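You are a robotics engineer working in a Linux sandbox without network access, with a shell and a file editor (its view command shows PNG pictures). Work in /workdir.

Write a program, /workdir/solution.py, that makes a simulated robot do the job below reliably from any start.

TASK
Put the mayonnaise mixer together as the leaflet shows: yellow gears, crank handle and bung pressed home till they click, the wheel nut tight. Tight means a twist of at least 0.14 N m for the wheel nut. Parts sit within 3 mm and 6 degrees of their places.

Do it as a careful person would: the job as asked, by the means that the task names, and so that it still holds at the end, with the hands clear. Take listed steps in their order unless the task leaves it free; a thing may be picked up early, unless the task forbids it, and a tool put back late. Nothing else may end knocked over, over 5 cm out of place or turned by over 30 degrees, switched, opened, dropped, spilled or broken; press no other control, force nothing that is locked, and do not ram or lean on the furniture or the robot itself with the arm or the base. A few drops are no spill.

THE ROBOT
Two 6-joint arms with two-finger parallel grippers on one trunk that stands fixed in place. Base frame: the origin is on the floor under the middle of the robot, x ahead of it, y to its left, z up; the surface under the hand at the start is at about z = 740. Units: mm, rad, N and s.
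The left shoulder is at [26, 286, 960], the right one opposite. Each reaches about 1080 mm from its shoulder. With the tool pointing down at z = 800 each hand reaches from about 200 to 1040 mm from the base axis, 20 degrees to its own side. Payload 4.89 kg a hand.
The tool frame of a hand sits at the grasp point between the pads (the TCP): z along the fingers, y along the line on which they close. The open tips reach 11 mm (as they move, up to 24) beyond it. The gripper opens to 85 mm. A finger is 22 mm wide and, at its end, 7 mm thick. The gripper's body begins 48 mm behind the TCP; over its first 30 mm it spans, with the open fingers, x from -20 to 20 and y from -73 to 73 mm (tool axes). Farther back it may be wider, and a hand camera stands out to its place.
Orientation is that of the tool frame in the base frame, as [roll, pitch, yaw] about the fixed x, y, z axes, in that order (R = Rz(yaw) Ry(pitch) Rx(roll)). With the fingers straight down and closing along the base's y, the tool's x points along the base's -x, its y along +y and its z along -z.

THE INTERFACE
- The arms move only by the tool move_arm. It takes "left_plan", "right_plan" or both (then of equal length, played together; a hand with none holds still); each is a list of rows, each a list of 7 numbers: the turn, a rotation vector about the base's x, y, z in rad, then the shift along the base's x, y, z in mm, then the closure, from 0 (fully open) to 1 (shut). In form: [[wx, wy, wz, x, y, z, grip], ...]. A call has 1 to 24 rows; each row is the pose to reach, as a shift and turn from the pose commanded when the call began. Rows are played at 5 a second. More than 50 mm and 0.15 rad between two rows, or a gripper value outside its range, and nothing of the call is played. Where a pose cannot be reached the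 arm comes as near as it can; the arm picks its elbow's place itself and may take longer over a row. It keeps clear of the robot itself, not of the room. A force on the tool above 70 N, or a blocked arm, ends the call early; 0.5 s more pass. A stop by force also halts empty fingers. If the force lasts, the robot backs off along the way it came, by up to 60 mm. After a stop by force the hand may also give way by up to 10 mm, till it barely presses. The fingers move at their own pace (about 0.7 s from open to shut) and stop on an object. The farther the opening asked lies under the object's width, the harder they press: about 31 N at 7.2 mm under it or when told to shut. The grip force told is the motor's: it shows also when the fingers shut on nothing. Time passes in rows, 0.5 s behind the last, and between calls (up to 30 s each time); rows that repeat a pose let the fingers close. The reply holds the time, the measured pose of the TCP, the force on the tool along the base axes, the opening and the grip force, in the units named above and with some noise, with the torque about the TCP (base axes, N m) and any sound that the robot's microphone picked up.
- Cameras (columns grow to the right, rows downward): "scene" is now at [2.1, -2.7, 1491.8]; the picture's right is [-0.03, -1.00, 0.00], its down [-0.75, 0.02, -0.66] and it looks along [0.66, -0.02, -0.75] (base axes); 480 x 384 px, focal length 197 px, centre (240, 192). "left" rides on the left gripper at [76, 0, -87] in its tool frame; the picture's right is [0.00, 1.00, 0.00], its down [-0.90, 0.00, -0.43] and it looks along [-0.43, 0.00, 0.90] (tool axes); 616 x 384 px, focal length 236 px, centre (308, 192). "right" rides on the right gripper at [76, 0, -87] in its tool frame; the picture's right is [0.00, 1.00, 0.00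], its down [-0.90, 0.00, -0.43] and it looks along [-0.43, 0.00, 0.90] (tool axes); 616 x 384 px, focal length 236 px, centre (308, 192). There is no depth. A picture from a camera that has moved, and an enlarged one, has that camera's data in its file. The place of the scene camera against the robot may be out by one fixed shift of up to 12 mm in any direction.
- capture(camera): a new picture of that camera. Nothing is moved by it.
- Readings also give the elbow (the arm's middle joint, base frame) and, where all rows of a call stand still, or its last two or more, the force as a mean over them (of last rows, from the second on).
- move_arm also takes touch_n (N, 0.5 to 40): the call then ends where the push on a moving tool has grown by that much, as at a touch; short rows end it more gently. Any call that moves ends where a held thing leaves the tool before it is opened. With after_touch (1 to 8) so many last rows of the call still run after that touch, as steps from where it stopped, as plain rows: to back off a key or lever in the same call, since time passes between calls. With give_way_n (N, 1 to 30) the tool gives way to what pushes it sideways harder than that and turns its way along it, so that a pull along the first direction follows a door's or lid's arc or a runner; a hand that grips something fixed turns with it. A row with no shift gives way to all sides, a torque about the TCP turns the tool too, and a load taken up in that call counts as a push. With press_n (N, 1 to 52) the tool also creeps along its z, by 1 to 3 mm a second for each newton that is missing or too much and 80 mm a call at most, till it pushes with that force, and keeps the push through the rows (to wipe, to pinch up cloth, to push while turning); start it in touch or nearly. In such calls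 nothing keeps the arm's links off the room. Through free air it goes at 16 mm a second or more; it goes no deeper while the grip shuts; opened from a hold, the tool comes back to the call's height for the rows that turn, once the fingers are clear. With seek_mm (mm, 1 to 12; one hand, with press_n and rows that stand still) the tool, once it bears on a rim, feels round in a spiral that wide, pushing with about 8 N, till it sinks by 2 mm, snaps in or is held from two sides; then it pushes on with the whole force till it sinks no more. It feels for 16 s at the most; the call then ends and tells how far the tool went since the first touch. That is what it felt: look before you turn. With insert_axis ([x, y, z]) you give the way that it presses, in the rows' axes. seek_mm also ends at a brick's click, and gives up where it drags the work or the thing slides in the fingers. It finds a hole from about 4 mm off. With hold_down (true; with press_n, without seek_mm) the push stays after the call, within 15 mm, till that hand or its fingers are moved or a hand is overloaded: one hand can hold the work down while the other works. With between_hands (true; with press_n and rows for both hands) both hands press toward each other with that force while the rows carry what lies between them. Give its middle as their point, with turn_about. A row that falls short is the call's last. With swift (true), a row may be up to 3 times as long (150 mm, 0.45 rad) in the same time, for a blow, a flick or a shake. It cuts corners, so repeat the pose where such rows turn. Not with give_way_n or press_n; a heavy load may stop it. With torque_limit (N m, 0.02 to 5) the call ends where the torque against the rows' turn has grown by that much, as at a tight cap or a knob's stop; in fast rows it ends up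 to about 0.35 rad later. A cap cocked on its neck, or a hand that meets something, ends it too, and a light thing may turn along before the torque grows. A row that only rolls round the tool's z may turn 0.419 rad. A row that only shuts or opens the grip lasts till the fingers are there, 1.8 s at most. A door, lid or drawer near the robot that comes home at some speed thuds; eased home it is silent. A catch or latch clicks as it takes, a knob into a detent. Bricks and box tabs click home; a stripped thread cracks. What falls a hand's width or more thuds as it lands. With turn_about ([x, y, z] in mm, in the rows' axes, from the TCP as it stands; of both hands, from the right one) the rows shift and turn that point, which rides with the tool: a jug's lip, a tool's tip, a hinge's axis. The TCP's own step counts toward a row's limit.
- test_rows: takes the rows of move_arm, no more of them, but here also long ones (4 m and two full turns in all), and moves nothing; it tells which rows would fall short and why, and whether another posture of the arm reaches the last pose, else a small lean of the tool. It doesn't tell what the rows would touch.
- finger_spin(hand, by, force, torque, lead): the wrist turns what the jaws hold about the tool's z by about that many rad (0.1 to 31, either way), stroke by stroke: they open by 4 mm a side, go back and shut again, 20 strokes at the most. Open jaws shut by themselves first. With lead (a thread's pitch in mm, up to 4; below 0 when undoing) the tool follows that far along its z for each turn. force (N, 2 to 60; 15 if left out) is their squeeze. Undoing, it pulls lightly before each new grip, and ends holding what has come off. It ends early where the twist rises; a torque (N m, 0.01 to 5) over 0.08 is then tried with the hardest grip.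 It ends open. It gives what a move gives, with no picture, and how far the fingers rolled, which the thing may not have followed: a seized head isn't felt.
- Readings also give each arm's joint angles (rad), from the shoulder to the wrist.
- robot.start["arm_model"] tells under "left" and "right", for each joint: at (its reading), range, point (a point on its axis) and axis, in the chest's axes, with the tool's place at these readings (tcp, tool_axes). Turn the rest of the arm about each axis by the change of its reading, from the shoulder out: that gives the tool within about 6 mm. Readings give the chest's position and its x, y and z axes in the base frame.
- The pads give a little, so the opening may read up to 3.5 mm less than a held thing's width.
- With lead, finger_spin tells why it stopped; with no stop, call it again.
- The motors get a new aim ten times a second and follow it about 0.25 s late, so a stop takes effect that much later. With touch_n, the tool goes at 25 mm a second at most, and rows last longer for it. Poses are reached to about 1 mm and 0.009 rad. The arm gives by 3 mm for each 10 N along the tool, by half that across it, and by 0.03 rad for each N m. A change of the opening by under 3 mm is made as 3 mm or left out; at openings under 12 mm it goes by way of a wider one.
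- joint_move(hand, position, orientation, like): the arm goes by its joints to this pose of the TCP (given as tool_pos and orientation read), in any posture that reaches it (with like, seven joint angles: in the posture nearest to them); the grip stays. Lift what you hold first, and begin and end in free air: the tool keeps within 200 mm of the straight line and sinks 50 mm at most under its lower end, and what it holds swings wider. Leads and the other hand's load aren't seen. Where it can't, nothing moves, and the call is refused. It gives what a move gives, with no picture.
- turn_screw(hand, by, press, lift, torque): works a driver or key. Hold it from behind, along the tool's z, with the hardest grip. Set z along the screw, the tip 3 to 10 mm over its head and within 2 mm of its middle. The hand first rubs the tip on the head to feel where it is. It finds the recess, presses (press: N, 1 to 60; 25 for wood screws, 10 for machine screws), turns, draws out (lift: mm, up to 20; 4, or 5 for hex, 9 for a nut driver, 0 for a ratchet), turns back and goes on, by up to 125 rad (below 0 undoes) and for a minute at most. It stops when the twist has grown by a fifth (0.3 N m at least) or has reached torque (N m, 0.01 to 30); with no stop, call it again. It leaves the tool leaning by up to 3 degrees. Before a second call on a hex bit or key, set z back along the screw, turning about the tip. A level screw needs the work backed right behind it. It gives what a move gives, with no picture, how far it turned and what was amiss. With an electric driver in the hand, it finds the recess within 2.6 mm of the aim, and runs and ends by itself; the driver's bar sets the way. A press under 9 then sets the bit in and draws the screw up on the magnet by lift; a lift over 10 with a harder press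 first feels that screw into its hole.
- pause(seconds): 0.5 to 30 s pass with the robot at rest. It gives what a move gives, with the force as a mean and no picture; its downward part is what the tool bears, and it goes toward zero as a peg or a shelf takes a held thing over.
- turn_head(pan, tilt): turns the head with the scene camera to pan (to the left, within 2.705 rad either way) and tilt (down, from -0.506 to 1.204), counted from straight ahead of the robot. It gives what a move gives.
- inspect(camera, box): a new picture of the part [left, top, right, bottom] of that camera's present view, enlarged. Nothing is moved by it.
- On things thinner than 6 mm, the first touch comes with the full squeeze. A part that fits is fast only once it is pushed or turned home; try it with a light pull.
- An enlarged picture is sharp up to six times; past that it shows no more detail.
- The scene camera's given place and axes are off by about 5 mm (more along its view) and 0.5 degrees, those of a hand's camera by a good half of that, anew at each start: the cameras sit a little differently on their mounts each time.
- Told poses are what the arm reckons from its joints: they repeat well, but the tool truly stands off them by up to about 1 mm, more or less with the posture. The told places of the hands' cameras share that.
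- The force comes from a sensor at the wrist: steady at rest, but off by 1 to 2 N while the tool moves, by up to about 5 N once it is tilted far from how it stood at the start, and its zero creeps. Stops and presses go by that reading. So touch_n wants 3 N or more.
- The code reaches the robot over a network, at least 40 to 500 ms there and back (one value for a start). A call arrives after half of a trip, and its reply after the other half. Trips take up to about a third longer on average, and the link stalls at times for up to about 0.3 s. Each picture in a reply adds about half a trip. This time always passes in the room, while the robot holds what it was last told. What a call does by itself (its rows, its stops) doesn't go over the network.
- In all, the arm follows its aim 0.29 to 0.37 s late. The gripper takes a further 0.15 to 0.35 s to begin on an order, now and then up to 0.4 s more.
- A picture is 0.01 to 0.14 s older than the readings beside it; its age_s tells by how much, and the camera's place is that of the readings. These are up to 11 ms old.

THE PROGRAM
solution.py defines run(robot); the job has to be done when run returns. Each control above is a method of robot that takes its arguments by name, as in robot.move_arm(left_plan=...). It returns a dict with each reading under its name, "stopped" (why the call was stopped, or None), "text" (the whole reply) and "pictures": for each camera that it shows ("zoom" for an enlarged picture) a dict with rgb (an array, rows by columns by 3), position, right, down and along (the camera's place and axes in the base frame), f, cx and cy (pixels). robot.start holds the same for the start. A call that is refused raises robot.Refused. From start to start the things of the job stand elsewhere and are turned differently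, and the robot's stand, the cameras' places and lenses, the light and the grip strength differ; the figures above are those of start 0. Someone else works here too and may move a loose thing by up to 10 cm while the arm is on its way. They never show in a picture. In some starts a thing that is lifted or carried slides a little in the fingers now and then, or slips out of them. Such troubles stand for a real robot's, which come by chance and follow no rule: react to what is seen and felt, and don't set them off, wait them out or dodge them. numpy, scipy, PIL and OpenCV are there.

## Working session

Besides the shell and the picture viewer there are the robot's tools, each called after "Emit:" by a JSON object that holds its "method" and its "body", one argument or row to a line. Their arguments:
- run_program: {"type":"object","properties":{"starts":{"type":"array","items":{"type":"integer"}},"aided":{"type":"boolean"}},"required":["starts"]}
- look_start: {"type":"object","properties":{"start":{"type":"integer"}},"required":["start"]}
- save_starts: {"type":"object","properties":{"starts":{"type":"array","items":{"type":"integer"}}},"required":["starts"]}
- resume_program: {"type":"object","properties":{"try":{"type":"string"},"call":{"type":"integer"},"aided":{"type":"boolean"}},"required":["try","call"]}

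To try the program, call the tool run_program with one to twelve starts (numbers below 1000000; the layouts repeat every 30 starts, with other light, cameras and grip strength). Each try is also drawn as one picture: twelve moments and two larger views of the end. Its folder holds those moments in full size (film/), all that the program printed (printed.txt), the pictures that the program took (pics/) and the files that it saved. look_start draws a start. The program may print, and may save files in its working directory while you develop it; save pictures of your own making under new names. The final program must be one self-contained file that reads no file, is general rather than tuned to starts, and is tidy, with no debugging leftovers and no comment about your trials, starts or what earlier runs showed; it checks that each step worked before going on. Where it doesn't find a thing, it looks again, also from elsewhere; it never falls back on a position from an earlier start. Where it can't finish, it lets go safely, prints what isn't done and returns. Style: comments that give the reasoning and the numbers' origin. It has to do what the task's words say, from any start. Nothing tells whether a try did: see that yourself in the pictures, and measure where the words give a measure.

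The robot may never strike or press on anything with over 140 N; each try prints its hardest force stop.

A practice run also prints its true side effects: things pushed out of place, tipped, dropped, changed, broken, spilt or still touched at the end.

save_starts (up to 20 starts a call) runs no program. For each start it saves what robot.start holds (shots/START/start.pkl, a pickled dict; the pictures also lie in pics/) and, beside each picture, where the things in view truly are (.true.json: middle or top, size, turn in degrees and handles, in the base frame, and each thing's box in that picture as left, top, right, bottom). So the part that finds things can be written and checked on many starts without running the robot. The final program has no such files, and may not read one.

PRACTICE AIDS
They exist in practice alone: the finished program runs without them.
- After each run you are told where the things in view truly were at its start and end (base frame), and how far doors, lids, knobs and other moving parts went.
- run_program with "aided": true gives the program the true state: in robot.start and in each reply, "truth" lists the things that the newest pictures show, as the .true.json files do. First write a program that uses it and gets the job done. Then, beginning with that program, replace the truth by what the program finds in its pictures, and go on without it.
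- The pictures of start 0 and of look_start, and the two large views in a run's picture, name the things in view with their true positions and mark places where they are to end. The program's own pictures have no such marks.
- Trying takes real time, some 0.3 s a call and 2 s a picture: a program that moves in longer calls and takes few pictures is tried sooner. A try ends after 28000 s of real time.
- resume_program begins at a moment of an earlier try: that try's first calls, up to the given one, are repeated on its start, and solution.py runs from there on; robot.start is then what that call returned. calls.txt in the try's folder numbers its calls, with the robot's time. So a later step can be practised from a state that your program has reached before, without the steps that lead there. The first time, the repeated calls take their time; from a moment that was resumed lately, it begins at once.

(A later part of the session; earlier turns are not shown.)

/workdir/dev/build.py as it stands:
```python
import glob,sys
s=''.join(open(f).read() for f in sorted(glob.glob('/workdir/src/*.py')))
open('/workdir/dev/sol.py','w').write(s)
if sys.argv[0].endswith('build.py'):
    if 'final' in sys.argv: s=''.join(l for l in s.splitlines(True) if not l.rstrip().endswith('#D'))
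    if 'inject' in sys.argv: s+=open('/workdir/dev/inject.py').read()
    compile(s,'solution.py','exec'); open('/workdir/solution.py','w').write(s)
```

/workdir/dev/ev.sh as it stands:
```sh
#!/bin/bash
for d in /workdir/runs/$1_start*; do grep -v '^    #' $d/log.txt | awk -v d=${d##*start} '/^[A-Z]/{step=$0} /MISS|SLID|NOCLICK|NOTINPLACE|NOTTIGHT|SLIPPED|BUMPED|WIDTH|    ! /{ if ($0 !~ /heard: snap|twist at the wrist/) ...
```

Emit:
{"method": "run_program", "body": {
  "starts": [108,111,115,116,241,246,249,250,105,109,110,112]
}}

```text
start 108: the program ran to its end; ended at 753 s after 367 calls; force stops 0; side effects: none; picture: runs/035_start108/film.png
truly, at the start (base frame, mm): mixer jar middle [593.0, 91.0, 786.0], turned 109.0 degrees; mixer beater middle [507.0, 461.0, 795.0], turned -102.0 degrees; mixer beater middle [487.0, 363.0, 795.0], turned -102.0 degrees; mixer lid middle [652.0, 370.0, 768.0], turned -102.0 degrees; crank wheel middle [598.0, -183.0, 755.0], turned -93.0 degrees; oil dripper middle [708.0, -179.0, 775.0], turned -93.0 degrees; dripper needle middle [705.0, -248.0, 784.0], turned -93.0 degrees; small gear middle [493.0, -178.0, 755.0], turned -93.0 degrees; small gear middle [488.0, -278.0, 755.0], turned -93.0 degrees; wheel nut middle [594.0, -263.0, 751.0], turned -93.0 degrees; crank handle middle [591.0, -323.0, 760.0], turned -93.0 degrees; lid bung middle [701.0, -318.0, 758.0], turned -93.0 degrees; gear tray middle [600.0, -243.0, 753.0], turned -93.0 degrees; whisk tray middle [593.0, 382.0, 751.0], turned -102.0 degrees
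truly, at the end (base frame, mm): mixer jar middle [593.0, 91.0, 786.0], turned 109.0 degrees; mixer beater middle [591.0, 99.0, 807.0], turned -160.0 degrees; mixer beater middle [605.0, 59.0, 807.0], turned -71.0 degrees; mixer lid middle [593.0, 91.0, 850.0], turned 109.0 degrees; crank wheel middle [574.0, 147.0, 853.0], turned 109.0 degrees; oil dripper middle [585.0, 31.0, 859.0], turned -119.0 degrees; dripper needle middle [585.0, 31.0, 874.0], turned -94.0 degrees; small gear middle [591.0, 99.0, 854.0], turned -161.0 degrees; small gear middle [605.0, 59.0, 854.0], turned -97.0 degrees; wheel nut middle [574.0, 147.0, 871.0], turned -94.0 degrees; crank handle middle [567.0, 169.0, 870.0], turned 162.0 degrees; lid bung middle [638.0, 49.0, 844.0], turned -138.0 degrees; whisk tray middle [593.0, 382.0, 751.0], turned -102.0 degrees; gear tray middle [600.0, -243.0, 753.0], turned -93.0 degrees

start 111: the program ran to its end; ended at 809 s after 363 calls; force stops 0; side effects: none; picture: runs/035_start111/film.png
truly, at the start (base frame, mm): mixer jar middle [698.0, -47.0, 786.0], turned -91.0 degrees; mixer beater middle [562.0, 415.0, 795.0], turned -78.0 degrees; mixer beater middle [583.0, 318.0, 795.0], turned -78.0 degrees; mixer lid middle [731.0, 389.0, 768.0], turned -78.0 degrees; crank wheel middle [594.0, -267.0, 755.0], turned -88.0 degrees; oil dripper middle [703.0, -254.0, 775.0], turned -88.0 degrees; dripper needle middle [705.0, -324.0, 784.0], turned -88.0 degrees; small gear middle [489.0, -270.0, 755.0], turned -88.0 degrees; small gear middle [491.0, -370.0, 755.0], turned -88.0 degrees; wheel nut middle [596.0, -347.0, 751.0], turned -88.0 degrees; crank handle middle [597.0, -407.0, 760.0], turned -88.0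 degrees; lid bung middle [707.0, -394.0, 758.0], turned -88.0 degrees; gear tray middle [600.0, -327.0, 753.0], turned -88.0 degrees; whisk tray middle [673.0, 377.0, 751.0], turned -78.0 degrees; mixer leaflet middle [900.0, -11.0, 873.0], turned -91.0 degrees
truly, at the end (base frame, mm): mixer jar middle [698.0, -47.0, 786.0], turned -91.0 degrees; mixer beater middle [699.0, -14.0, 807.0], turned -91.0 degrees; mixer beater middle [698.0, -55.0, 807.0], turned -2.0 degrees; mixer lid middle [698.0, -47.0, 850.0], turned -91.0 degrees; crank wheel middle [697.0, -106.0, 853.0], turned -90.0 degrees; oil dripper middle [727.0, 7.0, 859.0], turned -64.0 degrees; dripper needle middle [727.0, 7.0, 874.0], turned -89.0 degrees; small gear middle [698.0, -55.0, 854.0], turned -1.0 degrees; small gear middle [699.0, -14.0, 854.0], turned -90.0 degrees; wheel nut middle [697.0, -106.0, 871.0], turned -88.0 degrees; crank handle middle [698.0, -129.0, 870.0], turned 47.0 degrees; lid bung middle [671.0, 8.0, 844.0], turned -94.0 degrees; gear tray middle [600.0, -327.0, 753.0], turned -88.0 degrees; whisk tray middle [673.0, 377.0, 751.0], turned -78.0 degrees

start 115: the program ran to its end; ended at 920 s after 414 calls; force stops 0; side effects: none; picture: runs/035_start115/film.png
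truly, at the start (base frame, mm): mixer jar middle [710.0, -45.0, 786.0], turned 123.0 degrees; mixer beater middle [574.0, 442.0, 795.0], turned -95.0 degrees; mixer beater middle [565.0, 342.0, 795.0], turned -95.0 degrees; mixer lid middle [728.0, 368.0, 768.0], turned -95.0 degrees; crank wheel middle [662.0, -256.0, 755.0], turned -90.0 degrees; oil dripper middle [772.0, -247.0, 775.0], turned -90.0 degrees; dripper needle middle [772.0, -317.0, 784.0], turned -90.0 degrees; small gear middle [557.0, -256.0, 755.0], turned -90.0 degrees; small gear middle [556.0, -356.0, 755.0], turned -90.0 degrees; wheel nut middle [661.0, -336.0, 751.0], turned -90.0 degrees; crank handle middle [661.0, -396.0, 760.0], turned -90.0 degrees; lid bung middle [771.0, -387.0, 758.0], turned -90.0 degrees; gear tray middle [667.0, -316.0, 753.0], turned -90.0 degrees; whisk tray middle [669.0, 373.0, 751.0], turned -95.0 degrees
truly, at the end (base frame, mm): mixer jar middle [711.0, -45.0, 786.0], turned 123.0 degrees; mixer beater middle [729.0, -73.0, 807.0], turned -59.0 degrees; mixer beater middle [706.0, -38.0, 807.0], turned -147.0 degrees; mixer lid middle [710.0, -44.0, 850.0], turned 122.0 degrees; crank wheel middle [679.0, 6.0, 853.0], turned 122.0 degrees; oil dripper middle [716.0, -106.0, 859.0], turned -67.0 degrees; dripper needle middle [715.0, -105.0, 874.0], turned -93.0 degrees; small gear middle [706.0, -38.0, 854.0], turned -121.0 degrees; small gear middle [729.0, -73.0, 854.0], turned -84.0 degrees; wheel nut middle [679.0, 5.0, 871.0], turned -85.0 degrees; crank handle middle [667.0, 25.0, 870.0], turned -91.0 degrees; lid bung middle [763.0, -76.0, 844.0], turned -62.0 degrees; whisk tray middle [669.0, 373.0, 751.0], turned -95.0 degrees; gear tray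 middle [667.0, -316.0, 753.0], turned -90.0 degrees

start 116: the program ran to its end; ended at 852 s after 400 calls; force stops 0; side effects: none; picture: runs/035_start116/film.png
truly, at the start (base frame, mm): mixer jar middle [668.0, 18.0, 786.0], turned -142.0 degrees; mixer beater middle [602.0, 362.0, 795.0], turned -82.0 degrees; mixer beater middle [615.0, 263.0, 795.0], turned -82.0 degrees; mixer lid middle [768.0, 325.0, 768.0], turned -82.0 degrees; crank wheel middle [645.0, -288.0, 755.0], turned -91.0 degrees; oil dripper middle [755.0, -280.0, 775.0], turned -91.0 degrees; dripper needle middle [753.0, -350.0, 784.0], turned -91.0 degrees; small gear middle [540.0, -285.0, 755.0], turned -91.0 degrees; small gear middle [537.0, -385.0, 755.0], turned -91.0 degrees; wheel nut middle [643.0, -368.0, 751.0], turned -91.0 degrees; crank handle middle [641.0, -428.0, 760.0], turned -91.0 degrees; lid bung middle [751.0, -420.0, 758.0], turned -91.0 degrees; whisk tray middle [709.0, 317.0, 751.0], turned -82.0 degrees; gear tray middle [648.0, -348.0, 753.0], turned -91.0 degrees
truly, at the end (base frame, mm): mixer jar middle [668.0, 18.0, 786.0], turned -142.0 degrees; mixer beater middle [695.0, 39.0, 807.0], turned -52.0 degrees; mixer beater middle [662.0, 13.0, 807.0], turned -51.0 degrees; mixer lid middle [668.0, 18.0, 850.0], turned -142.0 degrees; crank wheel middle [621.0, -18.0, 853.0], turned -143.0 degrees; oil dripper middle [729.0, 30.0, 859.0], turned -119.0 degrees; dripper needle middle [729.0, 30.0, 874.0], turned -89.0 degrees; small gear middle [695.0, 39.0, 854.0], turned -91.0 degrees; small gear middle [662.0, 13.0, 854.0], turned -52.0 degrees; wheel nut middle [621.0, -18.0, 871.0], turned -81.0 degrees; crank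 handle middle [603.0, -32.0, 870.0], turned -105.0 degrees; lid bung middle [695.0, 74.0, 844.0], turned -29.0 degrees; gear tray middle [648.0, -348.0, 753.0], turned -91.0 degrees; whisk tray middle [709.0, 317.0, 751.0], turned -82.0 degrees

start 241: the program ran to its end; ended at 734 s after 369 calls; force stops 0; side effects: none; picture: runs/035_start241/film.png
truly, at the start (base frame, mm): mixer jar middle [722.0, -90.0, 786.0], turned 30.0 degrees; mixer beater middle [658.0, 387.0, 795.0], turned -99.0 degrees; mixer beater middle [642.0, 288.0, 795.0], turned -99.0 degrees; mixer lid middle [806.0, 303.0, 768.0], turned -99.0 degrees; crank wheel middle [690.0, -283.0, 755.0], turned -86.0 degrees; oil dripper middle [799.0, -265.0, 775.0], turned -86.0 degrees; dripper needle middle [804.0, -335.0, 784.0], turned -86.0 degrees; small gear middle [585.0, -290.0, 755.0], turned -86.0 degrees; small gear middle [592.0, -390.0, 755.0], turned -86.0 degrees; wheel nut middle [695.0, -363.0, 751.0], turned -86.0 degrees; crank handle middle [699.0, -423.0, 760.0], turned -86.0 degrees; lid bung middle [809.0, -405.0, 758.0], turned -86.0 degrees; gear tray middle [699.0, -342.0, 753.0], turned -86.0 degrees
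truly, at the end (base frame, mm): mixer jar middle [722.0, -90.0, 786.0], turned 30.0 degrees; mixer beater middle [693.0, -107.0, 807.0], turned -57.0 degrees; mixer beater middle [729.0, -86.0, 807.0], turned -60.0 degrees; mixer lid middle [722.0, -91.0, 850.0], turned 30.0 degrees; crank wheel middle [773.0, -61.0, 853.0], turned 33.0 degrees; oil dripper middle [661.0, -94.0, 859.0], turned -66.0 degrees; dripper needle middle [661.0, -94.0, 874.0], turned -85.0 degrees; small gear middle [693.0, -107.0, 854.0], turned -98.0 degrees; small gear middle [729.0, -86.0, 854.0], turned -61.0 degrees; wheel nut middle [773.0, -61.0, 871.0], turned -86.0 degrees; crank handle middle [792.0, -49.0, 870.0], turned -9.0 degrees; lid bung middle [689.0, -143.0, 844.0], turned 30.0 degrees; gear tray middle [699.0, -342.0, 753.0], turned -86.0 degrees; whisk tray middle [747.0, 312.0, 751.0], turned -99.0 degrees

start 246: the program ran to its end; ended at 894 s after 384 calls; force stops 0; side effects: none; picture: runs/035_start246/film.png
truly, at the start (base frame, mm): mixer jar middle [689.0, 69.0, 786.0], turned 56.0 degrees; mixer beater middle [556.0, 405.0, 795.0], turned -92.0 degrees; mixer beater middle [552.0, 305.0, 795.0], turned -92.0 degrees; mixer lid middle [714.0, 339.0, 768.0], turned -92.0 degrees; crank wheel middle [649.0, -223.0, 755.0], turned -90.0 degrees; oil dripper middle [759.0, -213.0, 775.0], turned -90.0 degrees; dripper needle middle [760.0, -283.0, 784.0], turned -90.0 degrees; small gear middle [544.0, -224.0, 755.0], turned -90.0 degrees; small gear middle [545.0, -324.0, 755.0], turned -90.0 degrees; wheel nut middle [650.0, -303.0, 751.0], turned -90.0 degrees; crank handle middle [650.0, -363.0, 760.0], turned -90.0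 degrees; lid bung middle [760.0, -353.0, 758.0], turned -90.0 degrees; whisk tray middle [654.0, 341.0, 751.0], turned -92.0 degrees; gear tray middle [655.0, -283.0, 753.0], turned -90.0 degrees; mixer leaflet middle [941.0, 58.0, 873.0], turned -92.0 degrees
truly, at the end (base frame, mm): mixer jar middle [689.0, 69.0, 786.0], turned 56.0 degrees; mixer beater middle [693.0, 75.0, 807.0], turned -35.0 degrees; mixer beater middle [670.0, 40.0, 807.0], turned -123.0 degrees; mixer lid middle [689.0, 69.0, 850.0], turned 56.0 degrees; crank wheel middle [722.0, 118.0, 853.0], turned 57.0 degrees; oil dripper middle [634.0, 39.0, 859.0], turned -113.0 degrees; dripper needle middle [634.0, 39.0, 874.0], turned -89.0 degrees; small gear middle [693.0, 75.0, 854.0], turned -35.0 degrees; small gear middle [670.0, 40.0, 854.0], turned -98.0 degrees; wheel nut middle [722.0, 118.0, 871.0], turned -88.0 degrees; crank handle middle [734.0, 137.0, 870.0], turned 6.0 degrees; lid bung middle [681.0, 8.0, 844.0], turned -128.0 degrees; whisk tray middle [654.0, 341.0, 751.0], turned -92.0 degrees; gear tray middle [655.0, -283.0, 753.0], turned -90.0 degrees

start 249: the program ran to its end; ended at 818 s after 389 calls; force stops 0; side effects: none; picture: runs/035_start249/film.png
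truly, at the start (base frame, mm): mixer jar middle [585.0, 46.0, 786.0], turned 72.0 degrees; mixer beater middle [559.0, 477.0, 795.0], turned -85.0 degrees; mixer beater middle [567.0, 378.0, 795.0], turned -85.0 degrees; mixer lid middle [723.0, 430.0, 768.0], turned -85.0 degrees; crank wheel middle [623.0, -232.0, 755.0], turned -93.0 degrees; oil dripper middle [733.0, -228.0, 775.0], turned -93.0 degrees; dripper needle middle [729.0, -298.0, 784.0], turned -93.0 degrees; small gear middle [518.0, -225.0, 755.0], turned -93.0 degrees; small gear middle [512.0, -325.0, 755.0], turned -93.0 degrees; wheel nut middle [618.0, -311.0, 751.0], turned -93.0 degrees; crank handle middle [615.0, -371.0, 760.0], turned -93.0 degrees; lid bung middle [725.0, -368.0, 758.0], turned -93.0 degrees; gear tray middle [624.0, -292.0, 753.0], turned -93.0 degrees; mixer leaflet middle [877.0, 64.0, 873.0], turned -89.0 degrees; whisk tray middle [664.0, 426.0, 751.0], turned -85.0 degrees
truly, at the end (base frame, mm): mixer jar middle [585.0, 47.0, 786.0], turned 72.0 degrees; mixer beater middle [575.0, 14.0, 807.0], turned -108.0 degrees; mixer beater middle [587.0, 54.0, 807.0], turned -19.0 degrees; mixer lid middle [585.0, 47.0, 850.0], turned 73.0 degrees; crank wheel middle [603.0, 103.0, 853.0], turned 72.0 degrees; oil dripper middle [542.0, 2.0, 859.0], turned -113.0 degrees; dripper needle middle [541.0, 2.0, 874.0], turned -96.0 degrees; small gear middle [587.0, 54.0, 854.0], turned -18.0 degrees; small gear middle [575.0, 14.0, 854.0], turned -82.0 degrees; wheel nut middle [603.0, 103.0, 871.0], turned -88.0 degrees; crank handle middle [610.0, 125.0, 870.0], turned -58.0 degrees; lid bung middle [595.0, -14.0, 844.0], turned 4.0 degrees; whisk tray middle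 [664.0, 426.0, 751.0], turned -85.0 degrees; gear tray middle [624.0, -292.0, 753.0], turned -93.0 degrees

start 250: the program ran to its end; ended at 895 s after 388 calls; force stops 0; side effects: none; picture: runs/035_start250/film.png
truly, at the start (base frame, mm): mixer jar middle [615.0, -2.0, 786.0], turned -118.0 degrees; mixer beater middle [488.0, 434.0, 795.0], turned -84.0 degrees; mixer beater middle [498.0, 334.0, 795.0], turned -84.0 degrees; mixer lid middle [653.0, 390.0, 768.0], turned -84.0 degrees; crank wheel middle [605.0, -184.0, 755.0], turned -90.0 degrees; oil dripper middle [715.0, -173.0, 775.0], turned -89.0 degrees; dripper needle middle [716.0, -243.0, 784.0], turned -90.0 degrees; small gear middle [500.0, -185.0, 755.0], turned -90.0 degrees; small gear middle [501.0, -285.0, 755.0], turned -90.0 degrees; wheel nut middle [606.0, -264.0, 751.0], turned -90.0 degrees; crank handle middle [607.0, -324.0, 760.0], turned -90.0 degrees; lid bung middle [717.0, -313.0, 758.0], turned -90.0 degrees; whisk tray middle [593.0, 384.0, 751.0], turned -84.0 degrees; gear tray middle [611.0, -244.0, 753.0], turned -90.0 degrees; mixer leaflet middle [899.0, 74.0, 873.0], turned -89.0 degrees
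truly, at the end (base frame, mm): mixer jar middle [616.0, -2.0, 786.0], turned -118.0 degrees; mixer beater middle [632.0, 28.0, 807.0], turned -118.0 degrees; mixer beater middle [612.0, -9.0, 807.0], turned -30.0 degrees; mixer lid middle [616.0, -1.0, 850.0], turned -118.0 degrees; crank wheel middle [588.0, -53.0, 853.0], turned -117.0 degrees; oil dripper middle [666.0, 35.0, 859.0], turned -112.0 degrees; dripper needle middle [666.0, 34.0, 874.0], turned -87.0 degrees; small gear middle [632.0, 28.0, 854.0], turned -92.0 degrees; small gear middle [612.0, -9.0, 854.0], turned -28.0 degrees; wheel nut middle [588.0, -53.0, 871.0], turned -87.0 degrees; crank handle middle [577.0, -73.0, 870.0], turned 12.0 degrees; lid bung middle [617.0, 61.0, 844.0], turned 175.0 degrees; whisk tray middle [593.0, 384.0, 751.0], turned -84.0 degrees; gear tray middle [611.0, -244.0, 753.0], turned -89.0 degrees

start 105: the program ran to its end; ended at 773 s after 363 calls; force stops 0; side effects: none; picture: runs/035_start105/film.png
truly, at the start (base frame, mm): mixer jar middle [704.0, 3.0, 786.0], turned -27.0 degrees; mixer beater middle [607.0, 484.0, 795.0], turned -100.0 degrees; mixer beater middle [590.0, 385.0, 795.0], turned -100.0 degrees; mixer lid middle [754.0, 396.0, 768.0], turned -100.0 degrees; crank wheel middle [707.0, -176.0, 755.0], turned -87.0 degrees; oil dripper middle [816.0, -161.0, 775.0], turned -87.0 degrees; dripper needle middle [820.0, -231.0, 784.0], turned -87.0 degrees; small gear middle [602.0, -181.0, 755.0], turned -87.0 degrees; small gear middle [607.0, -281.0, 755.0], turned -87.0 degrees; wheel nut middle [711.0, -256.0, 751.0], turned -87.0 degrees; crank handle middle [713.0, -316.0, 760.0], turned -87.0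 degrees; lid bung middle [823.0, -301.0, 758.0], turned -87.0 degrees; whisk tray middle [695.0, 407.0, 751.0], turned -100.0 degrees; gear tray middle [715.0, -236.0, 753.0], turned -87.0 degrees
truly, at the end (base frame, mm): mixer jar middle [704.0, 3.0, 786.0], turned -27.0 degrees; mixer beater middle [711.0, -1.0, 807.0], turned -117.0 degrees; mixer beater middle [674.0, 18.0, 807.0], turned -117.0 degrees; mixer lid middle [704.0, 3.0, 850.0], turned -28.0 degrees; crank wheel middle [756.0, -24.0, 853.0], turned -26.0 degrees; oil dripper middle [668.0, 53.0, 859.0], turned -60.0 degrees; dripper needle middle [668.0, 53.0, 874.0], turned -90.0 degrees; small gear middle [711.0, -1.0, 854.0], turned -116.0 degrees; small gear middle [674.0, 18.0, 854.0], turned -79.0 degrees; wheel nut middle [756.0, -25.0, 871.0], turned -90.0 degrees; crank handle middle [777.0, -35.0, 870.0], turned -80.0 degrees; lid bung middle [642.0, 3.0, 844.0], turned -29.0 degrees; whisk tray middle [695.0, 407.0, 751.0], turned -100.0 degrees

start 109: the program ran to its end; ended at 773 s after 369 calls; force stops 0; side effects: none; picture: runs/035_start109/film.png
truly, at the start (base frame, mm): mixer jar middle [740.0, 2.0, 786.0], turned 104.0 degrees; mixer beater middle [550.0, 374.0, 795.0], turned -86.0 degrees; mixer beater middle [556.0, 275.0, 795.0], turned -86.0 degrees; mixer lid middle [714.0, 325.0, 768.0], turned -86.0 degrees; crank wheel middle [648.0, -199.0, 755.0], turned -91.0 degrees; oil dripper middle [758.0, -191.0, 775.0], turned -91.0 degrees; dripper needle middle [757.0, -261.0, 784.0], turned -91.0 degrees; small gear middle [543.0, -198.0, 755.0], turned -91.0 degrees; small gear middle [541.0, -297.0, 755.0], turned -91.0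 degrees; wheel nut middle [647.0, -279.0, 751.0], turned -91.0 degrees; crank handle middle [646.0, -339.0, 760.0], turned -91.0 degrees; lid bung middle [756.0, -331.0, 758.0], turned -91.0 degrees; whisk tray middle [654.0, 321.0, 751.0], turned -86.0 degrees; gear tray middle [652.0, -259.0, 753.0], turned -91.0 degrees; mixer leaflet middle [937.0, 53.0, 873.0], turned -90.0 degrees
truly, at the end (base frame, mm): mixer jar middle [740.0, 2.0, 786.0], turned 104.0 degrees; mixer beater middle [749.0, -31.0, 807.0], turned -76.0 degrees; mixer beater middle [739.0, 10.0, 807.0], turned -78.0 degrees; mixer lid middle [740.0, 2.0, 850.0], turned 104.0 degrees; crank wheel middle [726.0, 59.0, 853.0], turned 104.0 degrees; oil dripper middle [726.0, -57.0, 859.0], turned -116.0 degrees; dripper needle middle [726.0, -57.0, 874.0], turned -92.0 degrees; small gear middle [739.0, 10.0, 854.0], turned -166.0 degrees; small gear middle [749.0, -31.0, 854.0], turned -76.0 degrees; wheel nut middle [726.0, 60.0, 871.0], turned -92.0 degrees; crank handle middle [721.0, 82.0, 870.0], turned 155.0 degrees; lid bung middle [781.0, -44.0, 844.0], turned -81.0 degrees; whisk tray middle [654.0, 321.0, 751.0], turned -86.0 degrees; gear tray middle [652.0, -259.0, 753.0], turned -91.0 degrees

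start 110: the program ran to its end; ended at 969 s after 412 calls; force stops 0; side effects: none; picture: runs/035_start110/film.png
truly, at the start (base frame, mm): mixer jar middle [728.0, 28.0, 786.0], turned -32.0 degrees; mixer beater middle [616.0, 432.0, 795.0], turned -103.0 degrees; mixer beater middle [594.0, 334.0, 795.0], turned -103.0 degrees; mixer lid middle [759.0, 338.0, 768.0], turned -103.0 degrees; crank wheel middle [701.0, -171.0, 755.0], turned -93.0 degrees; oil dripper middle [811.0, -166.0, 775.0], turned -93.0 degrees; dripper needle middle [808.0, -236.0, 784.0], turned -93.0 degrees; small gear middle [596.0, -167.0, 755.0], turned -93.0 degrees; small gear middle [591.0, -267.0, 755.0], turned -93.0 degrees; wheel nut middle [697.0, -251.0, 751.0], turned -93.0 degrees; crank handle middle [694.0, -311.0, 760.0], turned -93.0 degrees; lid bung middle [805.0, -306.0, 758.0], turned -93.0 degrees; gear tray middle [703.0, -232.0, 753.0], turned -93.0 degrees; whisk tray middle [701.0, 351.0, 751.0], turned -103.0 degrees
truly, at the end (base frame, mm): mixer jar middle [728.0, 28.0, 786.0], turned -32.0 degrees; mixer beater middle [735.0, 24.0, 807.0], turned -123.0 degrees; mixer beater middle [699.0, 47.0, 807.0], turned -122.0 degrees; mixer lid middle [728.0, 28.0, 850.0], turned -32.0 degrees; crank wheel middle [778.0, -3.0, 853.0], turned -30.0 degrees; oil dripper middle [696.0, 81.0, 859.0], turned -120.0 degrees; dripper needle middle [696.0, 81.0, 874.0], turned -94.0 degrees; small gear middle [735.0, 24.0, 854.0], turned -122.0 degrees; small gear middle [699.0, 47.0, 854.0], turned -83.0 degrees; wheel nut middle [779.0, -3.0, 871.0], turned -85.0 degrees; crank handle middle [798.0, -14.0, 870.0], turned -157.0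 degrees; lid bung middle [667.0, 33.0, 844.0], turned -38.0 degrees; whisk tray middle [701.0, 351.0, 751.0], turned -103.0 degrees

start 112: the program ran to its end; ended at 830 s after 400 calls; force stops 0; side effects: none; picture: runs/035_start112/film.png
truly, at the start (base frame, mm): mixer jar middle [641.0, 51.0, 786.0], turned 90.0 degrees; mixer beater middle [564.0, 447.0, 795.0], turned -92.0 degrees; mixer beater middle [561.0, 347.0, 795.0], turned -92.0 degrees; mixer lid middle [722.0, 381.0, 768.0], turned -92.0 degrees; crank wheel middle [587.0, -262.0, 755.0], turned -82.0 degrees; oil dripper middle [694.0, -236.0, 775.0], turned -82.0 degrees; dripper needle middle [705.0, -306.0, 784.0], turned -82.0 degrees; small gear middle [483.0, -278.0, 755.0], turned -82.0 degrees; small gear middle [498.0, -377.0, 755.0], turned -82.0 degrees; wheel nut middle [599.0, -341.0, 751.0], turned -82.0 degrees; crank handle middle [608.0, -401.0, 760.0], turned -82.0 degrees; lid bung middle [715.0, -375.0, 758.0], turned -82.0 degrees; gear tray middle [601.0, -321.0, 753.0], turned -82.0 degrees; mixer leaflet middle [895.0, 19.0, 873.0], turned -91.0 degrees; whisk tray middle [662.0, 383.0, 751.0], turned -92.0 degrees
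truly, at the end (base frame, mm): mixer jar middle [642.0, 51.0, 786.0], turned 90.0 degrees; mixer beater middle [642.0, 59.0, 807.0], turned -88.0 degrees; mixer beater middle [641.0, 17.0, 807.0], turned -90.0 degrees; mixer lid middle [642.0, 52.0, 850.0], turned 90.0 degrees; crank wheel middle [642.0, 111.0, 853.0], turned 88.0 degrees; oil dripper middle [614.0, -3.0, 859.0], turned -62.0 degrees; dripper needle middle [614.0, -3.0, 874.0], turned -82.0 degrees; small gear middle [641.0, 17.0, 854.0], turned -89.0 degrees; small gear middle [642.0, 59.0, 854.0], turned -156.0 degrees; wheel nut middle [642.0, 111.0, 871.0], turned -77.0 degrees; crank handle middle [643.0, 134.0, 870.0], turned 48.0 degrees; lid bung middle [670.0, -4.0, 844.0], turned -96.0 degrees; gear tray middle [601.0, -321.0, 753.0], turned -82.0 degrees; whisk tray middle [662.0, 383.0, 751.0], turned -92.0 degrees
```

```bash
cd /workdir; python dev/build.py final && cp solution.py keep/sol_035_final.py && rm -rf keep/src_035 && cp -r src keep/src_035; for d in runs/035_start*; do echo -n "${d##*start}: $(grep -c 'heard: snap' $d/log.txt) snaps $(grep -c 'twist at the wrist' $d/log.txt) tight $(grep -cE 'foot|lay clear' $d/log.txt) rim [$(head -c 200 $d/printed.txt)]; "; done; echo; dev/ev.sh 035 | grep -v SLID; python dev/lint.py
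```

```text
105: 4 snaps 1 tight 0 rim []; 108: 4 snaps 1 tight 0 rim []; 109: 4 snaps 1 tight 0 rim []; 110: 4 snaps 1 tight 0 rim []; 111: 4 snaps 1 tight 0 rim []; 112: 4 snaps 1 tight 0 rim []; 115: 4 snaps 1 tight 0 rim []; 116: 4 snaps 1 tight 0 rim []; 241: 4 snaps 1 tight 0 rim []; 246: 4 snaps 1 tight 0 rim []; 249: 4 snaps 1 tight 0 rim []; 250: 4 snaps 1 tight 0 rim []; 
110 SECOND GEAR:  pre 0.03 [-1.54  2.15] 10.5 heading 0.02 off [1.97 2.48 0.26]
110 SECOND GEAR:  confirm yellow gear 0.01 [ 1.4  -1.84 -0.  ] 10.3 
112 WHEEL NUT:  MISS
112 WHEEL NUT:  MISS
116 FIRST GEAR:  BUMPED 11.360767194003301
116 FIRST GEAR:  confirm yellow gear 0.07 [ 2.94 -2.86 -0.  ] 17.3 
246 LID:  pre 0.04 [-2.06  0.06] -104.9 heading -1.6 off [10.05 -0.48  0.08]
246 LID:  confirm lid 0.06 [ 0.63 -5.51 -0.  ] -93.3 [-0.09 -0.09]
249 SECOND GEAR:  pre 0.05 [-0.04  2.37] 8.1 heading -0.01 off [0.29 2.06 0.45]
249 SECOND GEAR:  confirm yellow gear 0.0 [ 0.59 -2.55  0.  ] 11.6 
unused def run
unused arg edges eye
unused arg edges gap
undefined set()
```

```bash
cd /workdir && for d in runs/035_start112 runs/034_start82 runs/033_start6; do echo "== $d"; awk '/^WHEEL NUT/{p=1} /^CRANK HANDLE/{p=0} p' $d/log.txt | grep -E "aim|touch|press|MISS|refine|gripped| grip |mixer|spin" | cut -c1-130; done; for r in 028 032 034 035; do for d in runs/${r}_start*; do awk '/^WHEEL NUT/{p=1} /^CRANK HANDLE/{p=0} p' $d/log.txt | grep -E "touch" | head -1 | awk '{printf "%s ", $4}'; done; done
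```

```text
== runs/035_start112
  gripped 0.6 23.2 [ 0.12 -0.09 29.1 ] 41.1
  mixer 0.61 [-0.35  0.17] -0.19
  refine lid 0.7 [0.1  0.01] -0.0
  grip 0.72 0.74 [ 0.69  0.09  0.03 -0.01  0.04  0.  ] [0.16 0.12 0.83 0.02 0.1  0.  ] 
  mixer 0.62 [ 0.14 -0.02] 0.01
  aim [0, 0] miss [-0.24 -0.25] tilt 0.05 heading -0.0
  touch wheel nut 1.7 [1.3, -1.0, 0.8]
  MISS
  mixer 0.52 [ 0.05 -0.16] -0.01
  refine lid 0.72 [-0.04 -0.33] 0.3
  grip 0.71 0.74 [ 0.43 -0.04  0.02  0.03  0.05 -0.  ] [-0.46 -0.04  1.21  0.02 -0.14 -0.  ] 
  mixer 0.5 [-0.39 -0.55] -0.88
  aim [0, 0] miss [-0.9 -0.5] tilt 0.1 heading -0.0
  touch wheel nut 2.6 [1.1, -0.9, -1.7]
  MISS
  grip 0.7 0.72 [ 0.07 -0.01  0.01 -0.1   0.01 -0.  ] [-0.89  0.01  1.23  0.13 -0.09  0.  ] 
  mixer 0.62 [-0.17  0.1 ] -0.14
  aim [-1.2, 0] miss [ 0.3  -0.01] tilt 0.19 heading -0.0
  touch wheel nut 1.2 [0.2, -0.9, 0.7]
  spin [642.2 109.6 898.8] -0.43 13.003 34.7 [0.02, 0.2, -0.01]
  spin [643.3 109.5 897. ] -0.86 13.003 34.7 [-0.01, 0.22, 0.02]
  spin [642.8 109.7 895.1] 1.01 11.345 35.3 [0.11, 0.15, 0.02]
  mixer 0.55 [ 0.53 -0.77] -0.72
  refine wheel nut 0.6 [0.15 0.21] 0.0
== runs/034_start82
  gripped 0.58 23.2 [ 0.79 -0.51 29.01] 31.0
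  mixer 0.65 [-0.26 -0.14] -0.23
  refine lid 0.74 [0.18 0.14] 0.0
  grip 0.74 0.74 [ 0.18  0.1   0.   -0.01 -0.01  0.  ] [ 0.44  0.04 -0.34 -0.05 -0.09  0.  ] 
  mixer 0.66 [-0.19  0.06] 0.13
  aim [0, 0] miss [-0.57  0.44] tilt 0.3 heading -0.02
  touch wheel nut 2.6 [-1.2, 0.0, -0.5]
  MISS
  mixer 0.65 [0.01 0.01] -0.1
  refine lid 0.67 [0.13 0.01] 0.1
  grip 0.72 0.72 [-0.33 -0.19 -0.01 -0.04 -0.01 -0.  ] [-0.2  -0.15 -0.22 -0.03  0.11 -0.  ] 
  mixer 0.68 [-0.1 -0. ] 0.05
  aim [0, 0] miss [-0.2  -0.27] tilt 0.27 heading -0.01
  touch wheel nut 0.2 [-0.8, 0.6, 0.4]
  spin [642.  110.  897.9] -0.45 13.003 35.3 [-0.03, -0.05, 0.0]
  spin [642.8 109.1 894.3] -0.88 13.003 35.3 [-0.02, -0.13, -0.01]
  spin [642.7 109.7 892.2] 0.95 11.362 35.3 [-0.05, -0.06, 0.0]
  mixer 0.59 [ 0.19 -0.31] 0.76
  refine wheel nut 0.62 [-0.08 -0.28] -0.0
== runs/033_start6
  gripped 0.76 22.8 [ 0.72 -0.4  29.4 ] 37.1
  mixer 0.66 [-0.06  0.36] -0.26
  refine lid 0.65 [-0.15  0.04] 0.0
  grip 0.31 0.7 [ 0.18  0.06  0.01 -0.07  0.02  0.  ] [ 0.24  0.21  2.31 -0.05  0.    0.  ] SLID
  mixer 0.74 [-0.06 -0.12] 0.05
  grip 0.68 0.68 [ 0.07 -0.08  0.    0.05  0.   -0.  ] [-0.31 -0.1   0.53  0.06 -0.19 -0.  ] 
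  mixer 0.73 [-0.37 -0.28] 0.02
  aim [0, 0] miss [0.33 0.34] tilt 0.33 heading 0.01
  touch wheel nut 1.7 [-1.2, -1.1, -3.0]
  MISS
  mixer 0.43 [-0.94 -0.58] -0.21
  refine lid 0.7 [-0.33  0.01] 0.1
  grip 0.68 0.7 [ 0.12 -0.22  0.01  0.08  0.01 -0.  ] [-0.48 -0.25  0.77  0.07 -0.47 -0.  ] 
  mixer 0.54 [-1.41  0.03] -1.34
  aim [0, 0] miss [ 0.13 -0.3 ] tilt 0.18 heading 0.01
  touch wheel nut 0.7 [0.4, 0.3, 0.5]
  spin [721.9 119.1 901.1] -0.42 13.003 34.7 [-0.06, 0.01, 0.02]
  spin [721.3 118.6 896.8] -0.85 13.003 34.7 [-0.01, -0.05, 0.01]
  spin [721.3 118.5 893.7] 1.09 11.362 35.2 [0.03, 0.03, 0.0]
  mixer 0.55 [ 0.73 -0.06] 0.75
  refine wheel nut 0.61 [ 0.14 -0.07] -0.0
0.5 -0.2 0.0 0.3 0.0 -0.1 0.0 0.0 -0.2 0.2 -0.2 0.1 0.2 -0.1 -0.2 -0.2 -0.1 0.2 -0.3 -0.7 -0.2 -0.2 -0.2 -0.2 -0.1 -0.2 -0.2 -0.0 0.0 -0.7 -0.2 2.6 0.1 -0.4 0.0 -0.0 -0.3 0.1 -0.1 0.0 0.1 1.7 0.0 0.2 -0.1 -0.1 0.0 -0.2 
```

```bash
cd /workdir && cmp solution.py keep/sol_035_final.py && wc solution.py && sed -n 1,32p solution.py && grep -nE "log\(|EVIDENCE|JOB\b|VIEWS|pickle|open\(\"|truth|#D|\.reply|sleep" solution.py; grep -niE "#.*\b(trial|start [0-9]|runs? (showed|[0-9])|earlier|tuned|practice|debug|todo)" solution.py; awk 'length>120' solution.py | wc -l; tail -14 solution.py
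```

```text
 1618 10309 81983 solution.py
"""Puts the mayonnaise mixer together in the order of its leaflet.

The left hand sets the two beaters and the lid, the right hand all the rest. Every part
is found by laying a solid model of it on the edges in the hand cameras' pictures. The
fits have about 1 mm of play, so each hand first calibrates its camera, looks once more
just before it grips, and measures how the part sits in its fingers before it sets it in.
A part is let go only when the depth reached shows that it is home. One that slips out of
the fingers and falls over is taken by its foot and passed, upright, to the other hand.

Units: mm, rad, N. A pose is a 4 x 4 matrix; a part's origin is the middle of its foot.
"""
import itertools
from dataclasses import dataclass, field, replace

import cv2
import numpy as np
from scipy.optimize import least_squares
from scipy.spatial.transform import Rotation

UP = np.array([0.0, 0.0, 1.0])


# ------------------------------------------------------------------ poses

def pose_of(position=(0, 0, 0), yaw=0.0, axes=None):
    pose = np.eye(4)
    pose[:3, :3] = turn([0, 0, yaw]) if axes is None else axes
    pose[:3, 3] = position
    return pose


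def turn(vector):
429:        levels = np.log(self.smooth + 4)
0
            thing.pose = pose_of(pose[:3, 3], yaw_of(pose))
        return False


def run(robot):
    job = Job(robot)
    try:
        job.assemble()
    except (Trouble, Slipped, robot.Refused) as trouble:
        print(f"Stopped: {trouble}. Not done: {', '.join(job.steps) or 'taking the hands away'}.")
        try:
            job.withdraw()
        except (Trouble, Slipped, robot.Refused) as trouble:
            print(f"The hands could not be taken away: {trouble}.")
```

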